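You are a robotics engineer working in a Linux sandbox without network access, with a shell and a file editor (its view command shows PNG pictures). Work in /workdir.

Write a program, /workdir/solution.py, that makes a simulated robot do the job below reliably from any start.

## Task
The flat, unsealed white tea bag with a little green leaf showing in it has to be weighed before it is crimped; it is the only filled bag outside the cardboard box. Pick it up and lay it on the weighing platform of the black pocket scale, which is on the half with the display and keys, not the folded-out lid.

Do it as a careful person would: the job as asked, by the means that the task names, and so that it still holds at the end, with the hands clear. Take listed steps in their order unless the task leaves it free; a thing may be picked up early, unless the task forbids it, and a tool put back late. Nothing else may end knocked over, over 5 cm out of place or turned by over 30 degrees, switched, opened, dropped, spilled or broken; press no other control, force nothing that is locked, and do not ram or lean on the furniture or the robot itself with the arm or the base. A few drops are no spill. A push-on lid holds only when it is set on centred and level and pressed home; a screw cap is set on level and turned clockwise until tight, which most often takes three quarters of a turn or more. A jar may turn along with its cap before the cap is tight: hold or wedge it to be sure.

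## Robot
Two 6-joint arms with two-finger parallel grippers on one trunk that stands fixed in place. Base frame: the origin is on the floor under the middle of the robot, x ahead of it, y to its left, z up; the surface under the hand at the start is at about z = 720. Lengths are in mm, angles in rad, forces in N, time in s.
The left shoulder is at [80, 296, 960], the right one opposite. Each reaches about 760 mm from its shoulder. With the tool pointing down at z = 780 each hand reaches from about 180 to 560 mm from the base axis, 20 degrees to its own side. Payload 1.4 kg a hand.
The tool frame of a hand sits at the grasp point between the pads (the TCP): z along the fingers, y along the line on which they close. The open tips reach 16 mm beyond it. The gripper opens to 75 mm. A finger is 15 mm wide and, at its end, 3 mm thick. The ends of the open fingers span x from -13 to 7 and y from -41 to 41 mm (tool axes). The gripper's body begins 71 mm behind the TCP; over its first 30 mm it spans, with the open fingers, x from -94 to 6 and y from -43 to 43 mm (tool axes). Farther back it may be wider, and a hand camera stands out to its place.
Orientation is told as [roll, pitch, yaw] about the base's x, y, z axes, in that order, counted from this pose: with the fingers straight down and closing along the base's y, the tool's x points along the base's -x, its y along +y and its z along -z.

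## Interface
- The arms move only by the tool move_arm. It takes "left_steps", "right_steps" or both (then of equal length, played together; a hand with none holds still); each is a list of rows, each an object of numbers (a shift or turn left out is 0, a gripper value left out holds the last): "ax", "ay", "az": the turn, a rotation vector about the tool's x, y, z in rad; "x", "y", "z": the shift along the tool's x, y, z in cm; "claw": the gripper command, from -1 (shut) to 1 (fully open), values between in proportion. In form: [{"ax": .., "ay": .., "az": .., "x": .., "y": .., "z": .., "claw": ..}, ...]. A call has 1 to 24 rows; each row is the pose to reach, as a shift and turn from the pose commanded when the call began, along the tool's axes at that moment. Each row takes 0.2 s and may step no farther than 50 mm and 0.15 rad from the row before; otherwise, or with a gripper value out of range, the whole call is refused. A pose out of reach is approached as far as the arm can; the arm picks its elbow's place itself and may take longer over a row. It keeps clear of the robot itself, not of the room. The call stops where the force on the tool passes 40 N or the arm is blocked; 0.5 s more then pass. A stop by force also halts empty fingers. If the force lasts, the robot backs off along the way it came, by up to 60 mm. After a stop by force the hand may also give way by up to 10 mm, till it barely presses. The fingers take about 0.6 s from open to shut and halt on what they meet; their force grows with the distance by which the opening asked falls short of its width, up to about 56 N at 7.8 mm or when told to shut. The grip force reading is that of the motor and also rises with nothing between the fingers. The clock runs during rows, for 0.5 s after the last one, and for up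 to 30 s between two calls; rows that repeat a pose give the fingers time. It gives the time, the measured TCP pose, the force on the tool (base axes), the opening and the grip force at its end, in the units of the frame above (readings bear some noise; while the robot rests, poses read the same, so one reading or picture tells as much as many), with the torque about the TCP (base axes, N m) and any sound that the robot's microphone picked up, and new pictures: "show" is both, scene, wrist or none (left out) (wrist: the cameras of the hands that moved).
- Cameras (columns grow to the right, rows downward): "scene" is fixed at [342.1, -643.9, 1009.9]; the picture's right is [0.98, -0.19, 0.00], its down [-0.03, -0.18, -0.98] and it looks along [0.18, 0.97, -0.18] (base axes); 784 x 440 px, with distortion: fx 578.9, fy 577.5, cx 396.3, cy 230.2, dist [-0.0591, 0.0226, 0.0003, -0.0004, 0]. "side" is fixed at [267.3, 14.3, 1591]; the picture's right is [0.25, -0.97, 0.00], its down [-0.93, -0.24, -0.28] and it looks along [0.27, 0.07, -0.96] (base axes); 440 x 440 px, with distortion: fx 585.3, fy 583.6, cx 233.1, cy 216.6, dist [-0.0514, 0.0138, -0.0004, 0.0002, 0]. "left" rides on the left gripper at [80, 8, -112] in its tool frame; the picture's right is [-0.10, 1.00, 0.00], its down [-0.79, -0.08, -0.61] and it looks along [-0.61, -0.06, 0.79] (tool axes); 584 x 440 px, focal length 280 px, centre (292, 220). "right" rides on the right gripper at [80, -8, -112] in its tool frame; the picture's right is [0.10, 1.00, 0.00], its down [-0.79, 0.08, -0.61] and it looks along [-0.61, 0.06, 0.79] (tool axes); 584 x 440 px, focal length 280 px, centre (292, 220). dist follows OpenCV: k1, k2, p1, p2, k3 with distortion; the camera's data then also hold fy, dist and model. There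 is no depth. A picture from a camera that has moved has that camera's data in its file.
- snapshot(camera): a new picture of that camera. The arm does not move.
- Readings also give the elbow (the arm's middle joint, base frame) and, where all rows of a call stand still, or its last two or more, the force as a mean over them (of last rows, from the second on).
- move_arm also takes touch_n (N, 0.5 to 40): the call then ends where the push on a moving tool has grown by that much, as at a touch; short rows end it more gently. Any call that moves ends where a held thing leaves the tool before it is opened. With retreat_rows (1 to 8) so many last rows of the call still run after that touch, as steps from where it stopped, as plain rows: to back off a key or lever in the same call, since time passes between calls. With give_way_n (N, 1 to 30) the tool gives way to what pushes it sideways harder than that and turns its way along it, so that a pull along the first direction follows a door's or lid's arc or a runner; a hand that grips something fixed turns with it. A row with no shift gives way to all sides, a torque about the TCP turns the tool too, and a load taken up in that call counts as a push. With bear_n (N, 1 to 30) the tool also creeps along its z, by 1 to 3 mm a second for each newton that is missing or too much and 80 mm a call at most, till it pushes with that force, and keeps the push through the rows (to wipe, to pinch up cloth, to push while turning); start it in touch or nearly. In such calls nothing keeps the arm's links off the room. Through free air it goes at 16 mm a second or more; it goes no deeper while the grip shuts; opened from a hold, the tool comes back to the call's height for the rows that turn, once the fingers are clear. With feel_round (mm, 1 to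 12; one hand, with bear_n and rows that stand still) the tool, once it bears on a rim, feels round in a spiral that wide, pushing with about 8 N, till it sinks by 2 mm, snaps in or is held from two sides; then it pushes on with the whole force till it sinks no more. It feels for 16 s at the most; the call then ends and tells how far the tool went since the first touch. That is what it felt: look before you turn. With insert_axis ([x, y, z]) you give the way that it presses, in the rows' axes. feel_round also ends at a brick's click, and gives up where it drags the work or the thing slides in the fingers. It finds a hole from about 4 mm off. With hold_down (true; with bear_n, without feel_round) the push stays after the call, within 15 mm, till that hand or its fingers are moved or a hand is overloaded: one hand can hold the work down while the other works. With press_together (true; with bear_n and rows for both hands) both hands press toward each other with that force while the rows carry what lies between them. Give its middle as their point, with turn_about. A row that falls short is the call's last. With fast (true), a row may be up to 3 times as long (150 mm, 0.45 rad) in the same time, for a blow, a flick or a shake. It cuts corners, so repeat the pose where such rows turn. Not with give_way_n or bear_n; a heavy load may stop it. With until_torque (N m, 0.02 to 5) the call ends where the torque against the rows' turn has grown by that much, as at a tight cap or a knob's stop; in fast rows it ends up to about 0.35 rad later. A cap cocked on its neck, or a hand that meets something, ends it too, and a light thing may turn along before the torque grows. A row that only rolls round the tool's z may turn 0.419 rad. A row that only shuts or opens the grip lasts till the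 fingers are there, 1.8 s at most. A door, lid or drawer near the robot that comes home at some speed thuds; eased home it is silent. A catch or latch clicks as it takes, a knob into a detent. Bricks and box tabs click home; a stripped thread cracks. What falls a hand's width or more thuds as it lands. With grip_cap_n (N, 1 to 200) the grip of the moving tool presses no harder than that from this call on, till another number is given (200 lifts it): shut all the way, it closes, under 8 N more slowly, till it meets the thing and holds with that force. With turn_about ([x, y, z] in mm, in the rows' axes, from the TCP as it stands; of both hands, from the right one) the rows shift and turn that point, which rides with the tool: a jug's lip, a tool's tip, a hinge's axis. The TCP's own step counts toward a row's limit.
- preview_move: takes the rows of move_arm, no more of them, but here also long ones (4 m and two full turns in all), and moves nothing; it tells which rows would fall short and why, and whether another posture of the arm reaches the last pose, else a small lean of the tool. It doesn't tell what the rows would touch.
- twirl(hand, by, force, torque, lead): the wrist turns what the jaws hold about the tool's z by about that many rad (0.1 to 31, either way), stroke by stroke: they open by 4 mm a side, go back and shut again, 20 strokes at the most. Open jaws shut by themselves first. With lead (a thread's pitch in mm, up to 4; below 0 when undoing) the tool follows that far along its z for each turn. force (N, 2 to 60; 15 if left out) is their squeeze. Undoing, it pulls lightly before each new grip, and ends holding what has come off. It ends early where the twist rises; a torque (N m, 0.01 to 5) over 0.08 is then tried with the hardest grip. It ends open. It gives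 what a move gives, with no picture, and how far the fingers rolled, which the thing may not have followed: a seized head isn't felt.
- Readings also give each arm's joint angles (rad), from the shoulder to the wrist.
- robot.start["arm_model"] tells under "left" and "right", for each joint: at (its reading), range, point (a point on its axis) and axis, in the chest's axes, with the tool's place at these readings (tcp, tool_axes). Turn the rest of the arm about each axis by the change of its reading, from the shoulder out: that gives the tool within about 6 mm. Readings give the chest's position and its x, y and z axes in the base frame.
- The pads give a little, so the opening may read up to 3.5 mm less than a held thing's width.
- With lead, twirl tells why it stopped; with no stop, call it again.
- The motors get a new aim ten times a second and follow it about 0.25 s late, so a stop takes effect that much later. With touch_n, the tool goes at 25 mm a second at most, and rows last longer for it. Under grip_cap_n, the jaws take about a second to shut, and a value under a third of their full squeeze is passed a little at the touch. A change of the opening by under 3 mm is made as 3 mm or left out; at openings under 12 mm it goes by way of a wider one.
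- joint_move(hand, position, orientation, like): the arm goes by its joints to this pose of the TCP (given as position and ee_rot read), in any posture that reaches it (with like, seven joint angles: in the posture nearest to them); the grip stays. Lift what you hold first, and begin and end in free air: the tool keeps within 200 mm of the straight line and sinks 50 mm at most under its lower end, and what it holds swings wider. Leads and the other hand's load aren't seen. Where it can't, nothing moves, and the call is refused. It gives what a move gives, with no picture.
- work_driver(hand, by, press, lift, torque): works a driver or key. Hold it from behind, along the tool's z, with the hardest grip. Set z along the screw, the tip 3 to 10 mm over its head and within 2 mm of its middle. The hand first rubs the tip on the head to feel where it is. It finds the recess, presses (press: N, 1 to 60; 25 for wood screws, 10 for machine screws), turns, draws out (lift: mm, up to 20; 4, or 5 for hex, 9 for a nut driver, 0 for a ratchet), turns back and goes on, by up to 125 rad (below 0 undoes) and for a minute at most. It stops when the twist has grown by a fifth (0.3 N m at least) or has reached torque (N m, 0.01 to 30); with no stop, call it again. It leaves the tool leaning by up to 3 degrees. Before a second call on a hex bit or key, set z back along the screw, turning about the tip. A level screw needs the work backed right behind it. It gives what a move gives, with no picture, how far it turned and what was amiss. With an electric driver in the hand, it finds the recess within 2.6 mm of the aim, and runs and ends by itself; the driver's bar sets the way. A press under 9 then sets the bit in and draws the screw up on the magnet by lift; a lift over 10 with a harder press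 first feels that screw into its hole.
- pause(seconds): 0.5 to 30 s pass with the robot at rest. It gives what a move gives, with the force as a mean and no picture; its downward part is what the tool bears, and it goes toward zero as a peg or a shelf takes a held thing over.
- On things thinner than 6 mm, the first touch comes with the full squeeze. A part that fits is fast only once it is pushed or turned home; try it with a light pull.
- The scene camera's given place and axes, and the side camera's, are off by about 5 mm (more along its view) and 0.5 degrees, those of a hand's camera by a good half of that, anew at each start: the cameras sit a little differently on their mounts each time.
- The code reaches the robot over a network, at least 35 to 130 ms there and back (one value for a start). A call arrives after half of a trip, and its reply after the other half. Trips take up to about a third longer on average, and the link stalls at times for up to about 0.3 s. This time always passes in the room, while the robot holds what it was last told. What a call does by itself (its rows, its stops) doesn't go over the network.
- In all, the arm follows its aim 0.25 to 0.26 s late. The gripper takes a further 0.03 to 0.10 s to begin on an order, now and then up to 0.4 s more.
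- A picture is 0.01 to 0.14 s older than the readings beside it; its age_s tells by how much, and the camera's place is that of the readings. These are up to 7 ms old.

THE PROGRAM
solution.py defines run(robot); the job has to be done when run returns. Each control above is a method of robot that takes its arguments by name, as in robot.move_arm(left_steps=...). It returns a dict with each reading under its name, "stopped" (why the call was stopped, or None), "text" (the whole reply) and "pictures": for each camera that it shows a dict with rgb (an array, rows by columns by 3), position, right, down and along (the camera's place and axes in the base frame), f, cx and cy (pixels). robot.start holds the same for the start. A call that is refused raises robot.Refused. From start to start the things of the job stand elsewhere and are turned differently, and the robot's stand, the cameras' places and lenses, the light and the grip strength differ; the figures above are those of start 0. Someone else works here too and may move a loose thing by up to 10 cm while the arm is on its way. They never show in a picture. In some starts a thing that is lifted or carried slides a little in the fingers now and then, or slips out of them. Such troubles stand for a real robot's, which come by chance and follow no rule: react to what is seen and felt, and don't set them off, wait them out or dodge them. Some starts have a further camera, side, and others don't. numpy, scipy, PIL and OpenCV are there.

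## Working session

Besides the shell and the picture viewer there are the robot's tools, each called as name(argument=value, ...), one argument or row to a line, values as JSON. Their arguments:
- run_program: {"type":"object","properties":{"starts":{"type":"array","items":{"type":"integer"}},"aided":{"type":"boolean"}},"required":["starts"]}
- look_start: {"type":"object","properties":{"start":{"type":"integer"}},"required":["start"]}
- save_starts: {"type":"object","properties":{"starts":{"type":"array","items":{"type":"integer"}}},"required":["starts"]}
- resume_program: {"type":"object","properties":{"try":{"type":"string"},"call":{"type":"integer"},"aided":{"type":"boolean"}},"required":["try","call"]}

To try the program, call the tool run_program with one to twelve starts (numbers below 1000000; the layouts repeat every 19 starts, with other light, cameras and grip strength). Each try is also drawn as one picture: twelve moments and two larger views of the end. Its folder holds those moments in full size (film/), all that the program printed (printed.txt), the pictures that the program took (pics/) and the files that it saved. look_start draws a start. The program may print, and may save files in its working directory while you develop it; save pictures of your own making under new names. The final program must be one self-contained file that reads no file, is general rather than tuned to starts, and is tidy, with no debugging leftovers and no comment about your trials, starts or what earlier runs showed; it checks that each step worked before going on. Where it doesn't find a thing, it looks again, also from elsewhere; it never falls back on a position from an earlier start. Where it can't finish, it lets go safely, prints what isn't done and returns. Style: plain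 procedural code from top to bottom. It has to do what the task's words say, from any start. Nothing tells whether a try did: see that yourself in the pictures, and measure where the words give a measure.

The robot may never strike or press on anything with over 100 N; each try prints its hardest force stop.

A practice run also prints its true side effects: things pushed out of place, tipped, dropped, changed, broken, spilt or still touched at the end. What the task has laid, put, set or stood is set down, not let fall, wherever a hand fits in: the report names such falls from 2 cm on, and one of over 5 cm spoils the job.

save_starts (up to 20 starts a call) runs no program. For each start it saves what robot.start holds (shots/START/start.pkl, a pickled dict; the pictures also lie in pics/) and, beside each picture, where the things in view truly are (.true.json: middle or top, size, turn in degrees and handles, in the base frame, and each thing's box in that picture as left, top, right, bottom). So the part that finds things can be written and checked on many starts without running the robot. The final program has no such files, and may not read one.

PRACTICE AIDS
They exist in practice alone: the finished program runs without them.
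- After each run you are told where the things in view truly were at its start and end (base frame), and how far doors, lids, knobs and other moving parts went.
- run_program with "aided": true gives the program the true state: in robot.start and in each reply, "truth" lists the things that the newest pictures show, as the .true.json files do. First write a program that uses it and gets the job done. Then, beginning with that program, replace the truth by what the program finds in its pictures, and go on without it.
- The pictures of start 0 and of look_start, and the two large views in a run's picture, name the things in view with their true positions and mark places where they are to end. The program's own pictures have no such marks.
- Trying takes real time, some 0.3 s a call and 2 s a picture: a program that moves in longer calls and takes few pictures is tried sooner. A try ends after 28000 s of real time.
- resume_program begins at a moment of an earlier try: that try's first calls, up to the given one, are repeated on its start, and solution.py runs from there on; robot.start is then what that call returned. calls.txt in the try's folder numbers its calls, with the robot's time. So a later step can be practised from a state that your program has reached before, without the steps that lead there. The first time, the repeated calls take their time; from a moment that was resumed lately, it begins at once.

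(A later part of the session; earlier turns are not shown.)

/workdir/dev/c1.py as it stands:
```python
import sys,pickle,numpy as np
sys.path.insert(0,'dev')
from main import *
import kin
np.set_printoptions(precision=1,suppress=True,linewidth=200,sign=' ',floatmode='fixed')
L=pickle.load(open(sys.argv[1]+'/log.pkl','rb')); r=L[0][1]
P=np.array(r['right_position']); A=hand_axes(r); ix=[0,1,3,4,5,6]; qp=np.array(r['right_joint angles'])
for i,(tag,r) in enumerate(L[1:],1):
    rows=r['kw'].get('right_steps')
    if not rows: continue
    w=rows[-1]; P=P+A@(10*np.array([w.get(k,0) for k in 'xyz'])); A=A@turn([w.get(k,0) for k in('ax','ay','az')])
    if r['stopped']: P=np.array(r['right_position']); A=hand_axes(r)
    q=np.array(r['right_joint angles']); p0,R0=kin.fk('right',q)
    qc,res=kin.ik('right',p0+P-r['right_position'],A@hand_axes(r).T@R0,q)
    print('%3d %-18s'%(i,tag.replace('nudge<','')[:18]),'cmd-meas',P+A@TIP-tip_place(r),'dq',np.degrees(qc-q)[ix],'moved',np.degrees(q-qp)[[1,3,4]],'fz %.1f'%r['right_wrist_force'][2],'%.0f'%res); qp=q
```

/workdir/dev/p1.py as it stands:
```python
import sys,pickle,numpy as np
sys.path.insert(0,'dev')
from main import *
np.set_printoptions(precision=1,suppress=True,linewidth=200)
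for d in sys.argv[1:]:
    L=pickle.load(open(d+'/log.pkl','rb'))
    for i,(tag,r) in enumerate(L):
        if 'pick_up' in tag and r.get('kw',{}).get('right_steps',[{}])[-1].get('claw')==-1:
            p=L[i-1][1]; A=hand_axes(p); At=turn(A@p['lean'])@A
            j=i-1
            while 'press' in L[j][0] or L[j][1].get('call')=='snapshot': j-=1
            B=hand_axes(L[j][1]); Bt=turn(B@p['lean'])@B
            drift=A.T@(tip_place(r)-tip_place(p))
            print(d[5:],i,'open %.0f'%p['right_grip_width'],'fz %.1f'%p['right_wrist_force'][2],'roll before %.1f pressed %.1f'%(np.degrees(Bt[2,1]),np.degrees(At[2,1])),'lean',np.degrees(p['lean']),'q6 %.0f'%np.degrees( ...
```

run_program(
  starts=[4,13,15,16,17,18],
  aided=true,
)

```text
start 4: the program ran to its end; ended at 83 s after 42 calls; force stops 0; side effects: none; picture: runs/011_start4/film.png
truly, at the start (base frame, mm): unsealed tea bag middle [499.0, 113.0, 725.0], its own corners [[521.0, 153.0, 726.0], [467.0, 146.0, 726.0], [477.0, 76.0, 725.0], [531.0, 84.0, 725.0]], 100% lying open; scale platform top [663.0, -106.0, 740.0], turned -151.0 degrees; crimping iron jaw middle [501.0, -43.0, 735.0], turned to 16.0 degrees (shut 16.0, open 0.0); dried leaf middle [474.0, 26.0, 724.0], turned 45.0 degrees; dried leaf middle [486.0, 38.0, 724.0], turned 8.0 degrees; mini crimping iron middle [532.0, -62.0, 735.0], turned 93.0 degrees; scale lid middle [605.0, -123.0, 739.0], turned to 180.0 degrees (shut 0.0, open 180.0); scale power key middle [624.0, -72.0, 737.0], slid to -0.0 (shut 0.0, open 2.0); scale tare key middle [629.0, -81.0, 737.0], slid to -0.0 (shut 0.0, open 2.0); leaf sack middle [627.0, -357.0, 908.0], turned -90.0 degrees; pocket scale middle [658.0, -94.0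, 732.0], turned -151.0 degrees; plastic plate middle [665.0, 110.0, 734.0], turned -90.0 degrees; plastic spoon middle [669.0, 76.0, 730.0], turned 71.0 degrees
truly, at the end (base frame, mm): unsealed tea bag middle [665.0, -112.0, 742.0], its own corners [[682.0, -75.0, 741.0], [630.0, -92.0, 741.0], [649.0, -149.0, 742.0], [700.0, -129.0, 741.0]], 92% lying open; scale platform top [663.0, -106.0, 740.0], turned -151.0 degrees; crimping iron jaw middle [501.0, -43.0, 735.0], turned to 16.0 degrees (shut 16.0, open 0.0); crimping iron switch middle [539.0, -81.0, 747.0], slid to 7.0 (shut 0.0, open 7.0); mini crimping iron middle [532.0, -62.0, 735.0], turned 93.0 degrees; dried leaf middle [474.0, 26.0, 724.0], turned 45.0 degrees; dried leaf middle [486.0, 38.0, 724.0], turned 8.0 degrees; scale lid middle [605.0, -123.0, 739.0], turned to 180.0 degrees (shut 0.0, open 180.0); scale power key middle [624.0, -72.0, 737.0], slid to -0.0 (shut 0.0, open 2.0); scale tare key middle [629.0, -81.0, 737.0], slid to -0.0 (shut 0.0, open 2.0); pocket scale middle [658.0, -94.0, 732.0], turned -151.0 degrees; plastic spoon middle [669.0, 76.0, 730.0], turned 71.0 degrees; plastic plate middle [665.0, 110.0, 734.0], turned -90.0 degrees; dried leaf middle [621.0, 354.0, 724.0], turned -28.0 degrees; leaf sack middle [627.0, -357.0, 908.0], turned -90.0 degrees; dried leaf middle [818.0, -22.0, 724.0], turned -125.0 degrees
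truly, parts that move: crimping iron jaw turns from 16 (shut) to 0 (open) degrees: 16 at the start, 16 to 16 on the way, 16 at the end; scale lid turns from 0 (shut) to 180 (open) degrees: 180 at the start, 180 to 180 on the way, 180 at the end; scale power key slides from 0 (shut) to 2 (open) mm: -0 at the start, -0 to -0 on the way, -0 at the end; scale tare key slides from 0 (shut) to 2 (open) mm: -0 at the start, -0 to -0 on the way, -0 at the end; crimping iron switch slides from 0 (shut) to 7 (open) mm: 7 at the start, 7 to 7 on the way, 7 at the end
pinch 18 [502.8 141.  738.1] flat True cost -19.1 1.7
off [ 0.1 -4.4  4. ] fit 1.00 cost -5.2
The tea bag lies on the weighing platform.

start 13: the program ran to its end; ended at 86 s after 42 calls; force stops 0; side effects: none; picture: runs/011_start13/film.png
truly, at the start (base frame, mm): unsealed tea bag middle [499.0, 113.0, 725.0], its own corners [[521.0, 153.0, 726.0], [467.0, 146.0, 726.0], [477.0, 76.0, 725.0], [531.0, 84.0, 725.0]], 100% lying open; scale platform top [644.0, -99.0, 740.0], turned -180.0 degrees; dried leaf middle [474.0, 26.0, 724.0], turned 45.0 degrees; dried leaf middle [486.0, 38.0, 724.0], turned 8.0 degrees; crimping iron jaw middle [501.0, -43.0, 735.0], turned to 16.0 degrees (shut 16.0, open 0.0); mini crimping iron middle [532.0, -62.0, 735.0], turned 93.0 degrees; scale lid middle [585.0, -86.0, 739.0], turned to 180.0 degrees (shut 0.0, open 180.0); scale tare key middle [627.0, -61.0, 737.0], slid to -0.0 (shut 0.0, open 2.0); scale power key middle [627.0, -50.0, 737.0], slid to -0.0 (shut 0.0, open 2.0); leaf sack middle [627.0, -357.0, 908.0], turned -90.0 degrees; pocket scale middle [646.0, -85.0, 732.0], turned -180.0 degrees; dry stalk middle [647.0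, -191.0, 724.0], turned -90.0 degrees; plastic plate middle [665.0, 110.0, 734.0], turned -90.0 degrees; plastic spoon middle [669.0, 76.0, 730.0], turned 71.0 degrees
truly, at the end (base frame, mm): unsealed tea bag middle [646.0, -104.0, 743.0], its own corners [[677.0, -76.0, 741.0], [622.0, -72.0, 741.0], [615.0, -127.0, 744.0], [669.0, -134.0, 741.0]], 88% lying open; scale platform top [644.0, -99.0, 740.0], turned -180.0 degrees; crimping iron jaw middle [501.0, -43.0, 735.0], turned to 16.0 degrees (shut 16.0, open 0.0); crimping iron switch middle [539.0, -81.0, 747.0], slid to 7.0 (shut 0.0, open 7.0); dried leaf middle [474.0, 26.0, 724.0], turned 45.0 degrees; mini crimping iron middle [532.0, -62.0, 735.0], turned 93.0 degrees; dried leaf middle [486.0, 38.0, 724.0], turned 8.0 degrees; scale lid middle [585.0, -86.0, 739.0], turned to 180.0 degrees (shut 0.0, open 180.0); scale power key middle [627.0, -50.0, 737.0], slid to -0.0 (shut 0.0, open 2.0); scale tare key middle [627.0, -61.0, 737.0], slid to -0.0 (shut 0.0, open 2.0); pocket scale middle [646.0, -85.0, 732.0], turned -180.0 degrees; plastic spoon middle [669.0, 76.0, 730.0], turned 71.0 degrees; plastic plate middle [665.0, 110.0, 734.0], turned -90.0 degrees; dry stalk middle [647.0, -191.0, 724.0], turned -90.0 degrees; dried leaf middle [621.0, 354.0, 724.0], turned -28.0 degrees; leaf sack middle [627.0, -357.0, 908.0], turned -90.0 degrees
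truly, parts that move: crimping iron jaw turns from 16 (shut) to 0 (open) degrees: 16 at the start, 16 to 16 on the way, 16 at the end; scale lid turns from 0 (shut) to 180 (open) degrees: 180 at the start, 180 to 180 on the way, 180 at the end; scale tare key slides from 0 (shut) to 2 (open) mm: -0 at the start, -0 to -0 on the way, -0 at the end; scale power key slides from 0 (shut) to 2 (open) mm: -0 at the start, -0 to -0 on the way, -0 at the end; crimping iron switch slides from 0 (shut) to 7 (open) mm: 7 at the start, 7 to 7 on the way, 7 at the end
pinch 18 [502.1 124.4 732.6] flat True cost -19.4 1.6
off [ 4. -5.  4.] fit 0.90 cost -3.6
The tea bag lies on the weighing platform.

start 15: the program ran to its end; ended at 79 s after 42 calls; force stops 0; side effects: none; picture: runs/011_start15/film.png
truly, at the start (base frame, mm): unsealed tea bag middle [499.0, 113.0, 725.0], its own corners [[521.0, 153.0, 726.0], [467.0, 146.0, 726.0], [477.0, 76.0, 725.0], [531.0, 84.0, 725.0]], 100% lying open; scale platform top [604.0, -73.0, 740.0], turned -8.0 degrees; dried leaf middle [486.0, 38.0, 724.0], turned 8.0 degrees; dried leaf middle [474.0, 26.0, 724.0], turned 45.0 degrees; crimping iron jaw middle [501.0, -43.0, 735.0], turned to 16.0 degrees (shut 16.0, open 0.0); mini crimping iron middle [532.0, -62.0, 735.0], turned 93.0 degrees; dried leaf middle [545.0, 348.0, 724.0], turned 15.0 degrees; pocket scale middle [600.0, -86.0, 732.0], turned -8.0 degrees; scale power key middle [614.0, -124.0, 737.0], slid to -0.0 (shut 0.0, open 2.0); scale tare key middle [615.0, -113.0, 737.0], slid to -0.0 (shut 0.0, open 2.0); plastic plate middle [665.0, 110.0, 734.0], turned -90.0 degrees; dried leaf middle [621.0, 354.0, 724.0], turned -28.0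 degrees; plastic spoon middle [669.0, 76.0, 730.0], turned 71.0 degrees; leaf sack middle [627.0, -357.0, 908.0], turned -90.0 degrees; scale lid middle [660.0, -94.0, 739.0], turned to 180.0 degrees (shut 0.0, open 180.0)
truly, at the end (base frame, mm): unsealed tea bag middle [604.0, -73.0, 743.0], its own corners [[637.0, -55.0, 740.0], [587.0, -34.0, 743.0], [573.0, -101.0, 742.0], [628.0, -100.0, 742.0]], 90% lying open; scale platform top [604.0, -73.0, 740.0], turned -8.0 degrees; crimping iron jaw middle [501.0, -43.0, 735.0], turned to 16.0 degrees (shut 16.0, open 0.0); dried leaf middle [474.0, 26.0, 724.0], turned 45.0 degrees; crimping iron switch middle [539.0, -81.0, 747.0], slid to 7.0 (shut 0.0, open 7.0); mini crimping iron middle [532.0, -62.0, 735.0], turned 93.0 degrees; dried leaf middle [486.0, 38.0, 724.0], turned 8.0 degrees; pocket scale middle [600.0, -86.0, 732.0], turned -8.0 degrees; scale tare key middle [616.0, -113.0, 737.0], slid to -0.0 (shut 0.0, open 2.0); scale power key middle [614.0, -124.0, 737.0], slid to -0.0 (shut 0.0, open 2.0); scale lid middle [660.0, -94.0, 739.0], turned to 180.0 degrees (shut 0.0, open 180.0); dried leaf middle [545.0, 348.0, 724.0], turned 15.0 degrees; plastic spoon middle [669.0, 76.0, 730.0], turned 71.0 degrees; plastic plate middle [665.0, 110.0, 734.0], turned -90.0 degrees; dry stalk middle [647.0, -191.0, 724.0], turned -90.0 degrees; dried leaf middle [621.0, 354.0, 724.0], turned -28.0 degrees
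truly, parts that move: crimping iron jaw turns from 16 (shut) to 0 (open) degrees: 16 at the start, 16 to 16 on the way, 16 at the end; scale power key slides from 0 (shut) to 2 (open) mm: -0 at the start, -0 to -0 on the way, -0 at the end; scale tare key slides from 0 (shut) to 2 (open) mm: -0 at the start, -0 to -0 on the way, -0 at the end; scale lid turns from 0 (shut) to 180 (open) degrees: 180 at the start, 180 to 180 on the way, 180 at the end; crimping iron switch slides from 0 (shut) to 7 (open) mm: 7 at the start, 7 to 7 on the way, 7 at the end
pinch 18 [511.6 122.  730.6] flat True cost -19.4 1.8
off [-4.9 -0.2  4. ] fit 0.90 cost -7.0
The tea bag lies on the weighing platform.

start 16: the program ran to its end; ended at 80 s after 42 calls; force stops 0; side effects: none; picture: runs/011_start16/film.png
truly, at the start (base frame, mm): unsealed tea bag middle [499.0, 163.0, 725.0], its own corners [[521.0, 203.0, 726.0], [467.0, 196.0, 726.0], [477.0, 126.0, 725.0], [531.0, 134.0, 725.0]], 100% lying open; scale platform top [657.0, -54.0, 740.0], turned -129.0 degrees; crimping iron jaw middle [501.0, 7.0, 735.0], turned to 16.0 degrees (shut 16.0, open 0.0); dried leaf middle [474.0, 76.0, 724.0], turned 45.0 degrees; dried leaf middle [486.0, 88.0, 724.0], turned 8.0 degrees; mini crimping iron middle [532.0, -12.0, 735.0], turned 93.0 degrees; scale lid middle [609.0, -92.0, 739.0], turned to 180.0 degrees (shut 0.0, open 180.0); scale power key middle [608.0, -37.0, 737.0], slid to -0.0 (shut 0.0, open 2.0); scale tare key middle [617.0, -44.0, 737.0], slid to -0.0 (shut 0.0, open 2.0); leaf sack middle [627.0, -307.0, 908.0], turned -90.0 degrees; pocket scale middle [648.0, -44.0, 732.0], turned -129.0 degrees; dried leaf middle [552.0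, 344.0, 724.0], turned -15.0 degrees; plastic plate middle [665.0, 160.0, 734.0], turned -90.0 degrees; plastic spoon middle [669.0, 126.0, 730.0], turned 71.0 degrees
truly, at the end (base frame, mm): unsealed tea bag middle [656.0, -51.0, 743.0], its own corners [[693.0, -36.0, 740.0], [645.0, -10.0, 740.0], [622.0, -74.0, 745.0], [674.0, -83.0, 746.0]], 91% lying open; scale platform top [657.0, -54.0, 740.0], turned -129.0 degrees; crimping iron jaw middle [501.0, 7.0, 735.0], turned to 16.0 degrees (shut 16.0, open 0.0); crimping iron switch middle [539.0, -31.0, 747.0], slid to 7.0 (shut 0.0, open 7.0); mini crimping iron middle [532.0, -12.0, 735.0], turned 93.0 degrees; dried leaf middle [474.0, 76.0, 724.0], turned 45.0 degrees; dried leaf middle [486.0, 88.0, 724.0], turned 8.0 degrees; scale power key middle [608.0, -37.0, 737.0], slid to -0.0 (shut 0.0, open 2.0); scale tare key middle [617.0, -44.0, 737.0], slid to -0.0 (shut 0.0, open 2.0); scale lid middle [609.0, -92.0, 739.0], turned to 180.0 degrees (shut 0.0, open 180.0); pocket scale middle [648.0, -44.0, 732.0], turned -129.0 degrees; dried leaf middle [552.0, 344.0, 724.0], turned -15.0 degrees; plastic spoon middle [669.0, 126.0, 730.0], turned 71.0 degrees; plastic plate middle [665.0, 160.0, 734.0], turned -90.0 degrees; leaf sack middle [627.0, -307.0, 908.0], turned -90.0 degrees; dried leaf middle [621.0, 404.0, 724.0], turned -28.0 degrees
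truly, parts that move: crimping iron jaw turns from 16 (shut) to 0 (open) degrees: 16 at the start, 16 to 16 on the way, 16 at the end; scale lid turns from 0 (shut) to 180 (open) degrees: 180 at the start, 180 to 180 on the way, 180 at the end; scale power key slides from 0 (shut) to 2 (open) mm: -0 at the start, -0 to -0 on the way, -0 at the end; scale tare key slides from 0 (shut) to 2 (open) mm: -0 at the start, -0 to -0 on the way, -0 at the end; crimping iron switch slides from 0 (shut) to 7 (open) mm: 7 at the start, 7 to 7 on the way, 7 at the end
pinch 18 [510.  166.6 725.3] flat True cost -19.1 1.6
off [-1.8  3.2  4. ] fit 0.98 cost -8.0
The tea bag lies on the weighing platform.

start 17: the program ran to its end; ended at 84 s after 41 calls; force stops 0; side effects: none; picture: runs/011_start17/film.png
truly, at the start (base frame, mm): unsealed tea bag middle [499.0, 113.0, 725.0], its own corners [[521.0, 153.0, 726.0], [467.0, 146.0, 726.0], [477.0, 76.0, 725.0], [531.0, 84.0, 725.0]], 100% lying open; scale platform top [645.0, -88.0, 740.0], turned -43.0 degrees; crimping iron jaw middle [501.0, -43.0, 735.0], turned to 16.0 degrees (shut 16.0, open 0.0); mini crimping iron middle [532.0, -62.0, 735.0], turned 93.0 degrees; dried leaf middle [474.0, 26.0, 724.0], turned 45.0 degrees; dried leaf middle [486.0, 38.0, 724.0], turned 8.0 degrees; scale power key middle [624.0, -135.0, 737.0], slid to -0.0 (shut 0.0, open 2.0); leaf sack middle [627.0, -357.0, 908.0], turned -90.0 degrees; scale tare key middle [632.0, -127.0, 737.0], slid to -0.0 (shut 0.0, open 2.0); pocket scale middle [634.0, -96.0, 732.0], turned -43.0 degrees; scale lid middle [679.0, -138.0, 739.0], turned to 180.0 degrees (shut 0.0, open 180.0)
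truly, at the end (base frame, mm): unsealed tea bag middle [642.0, -87.0, 743.0], its own corners [[680.0, -81.0, 741.0], [637.0, -47.0, 742.0], [604.0, -102.0, 743.0], [655.0, -123.0, 741.0]], 88% lying open; scale platform top [645.0, -88.0, 740.0], turned -43.0 degrees; crimping iron jaw middle [501.0, -43.0, 735.0], turned to 16.0 degrees (shut 16.0, open 0.0); dried leaf middle [474.0, 26.0, 724.0], turned 45.0 degrees; crimping iron switch middle [539.0, -81.0, 747.0], slid to 7.0 (shut 0.0, open 7.0); mini crimping iron middle [532.0, -62.0, 735.0], turned 93.0 degrees; dried leaf middle [486.0, 38.0, 724.0], turned 8.0 degrees; pocket scale middle [634.0, -96.0, 732.0], turned -43.0 degrees; scale power key middle [624.0, -135.0, 737.0], slid to -0.0 (shut 0.0, open 2.0); scale tare key middle [632.0, -127.0, 737.0], slid to -0.0 (shut 0.0, open 2.0); dried leaf middle [545.0, 348.0, 724.0], turned 15.0 degrees; scale lid middle [679.0, -138.0, 739.0], turned to 180.0 degrees (shut 0.0, open 180.0); plastic spoon middle [669.0, 76.0, 730.0], turned 71.0 degrees; plastic plate middle [665.0, 110.0, 734.0], turned -90.0 degrees; dried leaf middle [621.0, 354.0, 724.0], turned -28.0 degrees; leaf sack middle [627.0, -357.0, 908.0], turned -90.0 degrees
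truly, parts that move: crimping iron jaw turns from 16 (shut) to 0 (open) degrees: 16 at the start, 16 to 16 on the way, 16 at the end; scale power key slides from 0 (shut) to 2 (open) mm: -0 at the start, -0 to -0 on the way, -0 at the end; scale tare key slides from 0 (shut) to 2 (open) mm: -0 at the start, -0 to -0 on the way, -0 at the end; scale lid turns from 0 (shut) to 180 (open) degrees: 180 at the start, 180 to 180 on the way, 180 at the end; crimping iron switch slides from 0 (shut) to 7 (open) mm: 7 at the start, 7 to 7 on the way, 7 at the end
pinch 18 [504.6 130.2 732.3] flat True cost -19.4 1.5
off [-7.  -1.7  4. ] fit 0.85 cost -5.9
The tea bag lies on the weighing platform.

start 18: the program ran to its end; ended at 76 s after 41 calls; force stops 0; side effects: none; picture: runs/011_start18/film.png
truly, at the start (base frame, mm): unsealed tea bag middle [499.0, 113.0, 725.0], its own corners [[521.0, 153.0, 726.0], [467.0, 146.0, 726.0], [477.0, 76.0, 725.0], [531.0, 84.0, 725.0]], 100% lying open; scale platform top [639.0, -88.0, 740.0], turned -50.0 degrees; dried leaf middle [486.0, 38.0, 724.0], turned 8.0 degrees; dried leaf middle [474.0, 26.0, 724.0], turned 45.0 degrees; crimping iron jaw middle [501.0, -43.0, 735.0], turned to 16.0 degrees (shut 16.0, open 0.0); dried leaf middle [552.0, 294.0, 724.0], turned -15.0 degrees; mini crimping iron middle [532.0, -62.0, 735.0], turned 93.0 degrees; dried leaf middle [545.0, 348.0, 724.0], turned 15.0 degrees; plastic plate middle [665.0, 110.0, 734.0], turned -90.0 degrees; plastic spoon middle [669.0, 76.0, 730.0], turned 71.0 degrees; dried leaf middle [621.0, 354.0, 724.0], turned -28.0 degrees; pocket scale middle [627.0, -95.0, 732.0], turned -50.0 degrees; scale power key middle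 [612.0, -133.0, 737.0], slid to -0.0 (shut 0.0, open 2.0); scale tare key middle [621.0, -126.0, 737.0], slid to -0.0 (shut 0.0, open 2.0); leaf sack middle [627.0, -357.0, 908.0], turned -90.0 degrees; dried leaf middle [601.0, 428.0, 724.0], turned -55.0 degrees
truly, at the end (base frame, mm): unsealed tea bag middle [642.0, -99.0, 743.0], its own corners [[662.0, -64.0, 741.0], [608.0, -77.0, 741.0], [625.0, -135.0, 743.0], [676.0, -115.0, 741.0]], 88% lying open; scale platform top [639.0, -88.0, 740.0], turned -50.0 degrees; crimping iron jaw middle [501.0, -43.0, 735.0], turned to 16.0 degrees (shut 16.0, open 0.0); dried leaf middle [474.0, 26.0, 724.0], turned 45.0 degrees; crimping iron switch middle [539.0, -81.0, 747.0], slid to 7.0 (shut 0.0, open 7.0); dried leaf middle [486.0, 38.0, 724.0], turned 8.0 degrees; mini crimping iron middle [532.0, -62.0, 735.0], turned 93.0 degrees; scale power key middle [612.0, -133.0, 737.0], slid to -0.0 (shut 0.0, open 2.0); pocket scale middle [627.0, -95.0, 732.0], turned -50.0 degrees; scale tare key middle [621.0, -126.0, 737.0], slid to -0.0 (shut 0.0, open 2.0); scale lid middle [667.0, -142.0, 739.0], turned to 180.0 degrees (shut 0.0, open 180.0); dried leaf middle [545.0, 348.0, 724.0], turned 15.0 degrees; plastic spoon middle [669.0, 76.0, 730.0], turned 71.0 degrees; dried leaf middle [552.0, 294.0, 724.0], turned -15.0 degrees; plastic plate middle [665.0, 110.0, 734.0], turned -90.0 degrees; dry stalk middle [647.0, -191.0, 724.0], turned -90.0 degrees
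truly, parts that move: crimping iron jaw turns from 16 (shut) to 0 (open) degrees: 16 at the start, 16 to 16 on the way, 16 at the end; scale power key slides from 0 (shut) to 2 (open) mm: -0 at the start, -0 to -0 on the way, -0 at the end; scale tare key slides from 0 (shut) to 2 (open) mm: -0 at the start, -0 to -0 on the way, -0 at the end; scale lid turns from 0 (shut) to 180 (open) degrees: 180 at the start, 180 to 180 on the way, 180 at the end; crimping iron switch slides from 0 (shut) to 7 (open) mm: 7 at the start, 7 to 7 on the way, 7 at the end
pinch 18 [507.9 116.5 727.7] flat True cost -19.3 1.6
off [ 0.3 -9.7  4. ] fit 0.89 cost -2.1
The tea bag lies on the weighing platform.
```

```bash
cd /workdir && python dev/p1.py runs/011*; python dev/p2.py runs/011*; python dev/c1.py runs/011_start18 | grep -v -e look_a -e fingers | cut -c1-50,100-140
```

```text
011_start13 21 open 18 fz 9.5 roll before 0.4 pressed -1.0 lean [ 1.   1.9 -0.7] q6 105 drift y 0.7 z 0.3 w 1.6
011_start15 21 open 18 fz 9.7 roll before 0.5 pressed -0.9 lean [ 1.   0.2 -0.7] q6 105 drift y 0.9 z 0.2 w 1.8
011_start16 21 open 18 fz 7.5 roll before 0.2 pressed -0.5 lean [ 0.2 -1.4 -0.3] q6 109 drift y 0.2 z 0.0 w 1.6
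011_start17 20 open 18 fz 9.2 roll before 0.1 pressed -0.8 lean [ 1.3  1.7 -1. ] q6 105 drift y 0.5 z 0.3 w 1.5
011_start18 21 open 18 fz 10.1 roll before 0.5 pressed -0.9 lean [-0.3 -0.2  0.2] q6 106 drift y 1.7 z -0.2 w 1.6
011_start4 20 open 18 fz 7.2 roll before 0.4 pressed -0.4 lean [ 2.3  4.2 -1.8] q6 104 drift y 0.2 z 0.1 w 1.7
runs/011_start13
  pinch tip-bag [ 5.3  0.5 -2.1] closed [ 5.6  1.1 -1.8] w 1.6
  touch tip-aim [ 5.6  0.4 -2.1] tip-fit [ 6.6 -2.2 -0.1] true bag-platform [-0.9  0.3  3. ] 0.83
  final bag-platform [ 0.3 -5.4  3. ] 0.88
runs/011_start15
  pinch tip-bag [ 5.   2.  -1.5] closed [ 7.4  1.9 -1.3] w 1.8
  touch tip-aim [ 2.2 -0.8 -2.1] tip-fit [ 4.1 -2.7 -1.5] true bag-platform [-1.7 -1.5  3. ] 0.89
  final bag-platform [0. 0. 3.] 0.9
runs/011_start16
  pinch tip-bag [3.2 0.8 0.4] closed [3.8 0.8 0.5] w 1.6
  touch tip-aim [6.4 0.3 1.8] tip-fit [6.8 0.4 1.3] true bag-platform [-1.8  0.8  4. ] 0.83
  final bag-platform [0.2 3.2 3. ] 0.91
runs/011_start17
  pinch tip-bag [2.6 1.2 0.4] closed [3.5 1.2 0.7] w 1.5
  touch tip-aim [ 4.3  0.1 -0.5] tip-fit [ 4.7 -3.8  0.3] true bag-platform [-3.2  0.1  3. ] 0.83
  final bag-platform [-2.5  2.   3. ] 0.88
runs/011_start18
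  pinch tip-bag [ 5.5  1.1 -1. ] closed [ 8.9  1.3 -1.1] w 1.6
  touch tip-aim [ 4.2  0.9 -2.2] tip-fit [ 1.5 -2.7  0.4] true bag-platform [-3.9 -4.9  3. ] 0.79
  final bag-platform [ -1.  -11.4   3. ] 0.88
runs/011_start4
  pinch tip-bag [4.4 1.9 1.6] closed [4.9 1.9 1.7] w 1.7
  touch tip-aim [ 7.5 -0.6  3.7] tip-fit [ 9.1 -3.4  4.7] true bag-platform [ 0.1 -6.3  3. ] 0.85
  final bag-platform [ 0.1 -6.3  2. ] 0.92
  final bag-platform [ 0.1 -6.3  2. ] 0.92
 14 go_to<pick_up<do_j cmd-meas [ 0.2 -1.3 -5.2] d7.5   5.1] fz 0.8 0
 15 go_to<touch_down<p cmd-meas [ 0.5 -1.7 -5.2] d3  0.8] fz 1.0 0
 16 go_to<touch_down<p cmd-meas [ -1.4  -3.7 -10.2 0.3 -1.5] fz 0.7 0
 17 go_to<touch_down<p cmd-meas [ -1.9  -4.5 -10.5 1.0 -1.9] fz 2.0 0
 18 go_to<touch_down<p cmd-meas [ -3.5  -6.2 -12.5-1.7  1.0] fz 3.0 0
 19 go_to<touch_down<p cmd-meas [ -7.0  -9.4 -16.6 0.5 -1.2] fz 2.3 0
 20 go_to<press<pick_u cmd-meas [-23.8 -23.5 -49.8 -12.7   9.8] fz 10.1 0
 22 go_to<lift_off<pic cmd-meas [-1.2 -0.6 -3.7] d8  0.6] fz 1.3 0
 23 go_to<lift_off<pic cmd-meas [  2.8   2.4  10.6-0.4  0.3] fz -1.3 0
 24 go_to<lift_off<pic cmd-meas [ 1.1  2.1  7.8] d7  9.7] fz -0.7 0
 25 go_to<carry<do_job cmd-meas [-0.5 -1.0 -5.0] d8.6 -13.5] fz 0.4 0
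 27 go_to<lay_down<do_ cmd-meas [-1.2 -1.6 -5.4] d2 -3.0] fz -0.3 0
 28 go_to<touch_down<l cmd-meas [-1.4 -0.9 -7.7] d1 -0.7] fz 0.6 0
 29 go_to<touch_down<l cmd-meas [ -3.1  -1.2 -10.6 1.0 -1.9] fz 2.4 0
 30 go_to<touch_down<l cmd-meas [-0.2 -0.7 -6.3] d2 -0.6] fz 1.1 0
 31 go_to<touch_down<l cmd-meas [ -3.8  -2.0 -10.5 0.2 -1.8] fz 2.2 0
 32 go_to<touch_down<l cmd-meas [ -6.1  -2.6 -14.0-0.3  0.2] fz 3.3 0
 33 go_to<press<lay_do cmd-meas [ -7.4  -3.7 -17.1-5.2  4.1] fz 3.5 0
 36 go_to<lift_off<lay cmd-meas [-1.5 -1.2 -1.4] d4 -0.7] fz 0.1 0
 37 go_to<lift_off<lay cmd-meas [  3.2   1.2  10.9-0.5  0.7] fz -1.9 0
 38 go_to<lift_off<lay cmd-meas [ 1.6  0.3  9.4] d3  9.8] fz -1.7 0
 41 go_to              cmd-meas [ 0.6  2.0  8.3] d5 21.3] fz -1.3 0
```

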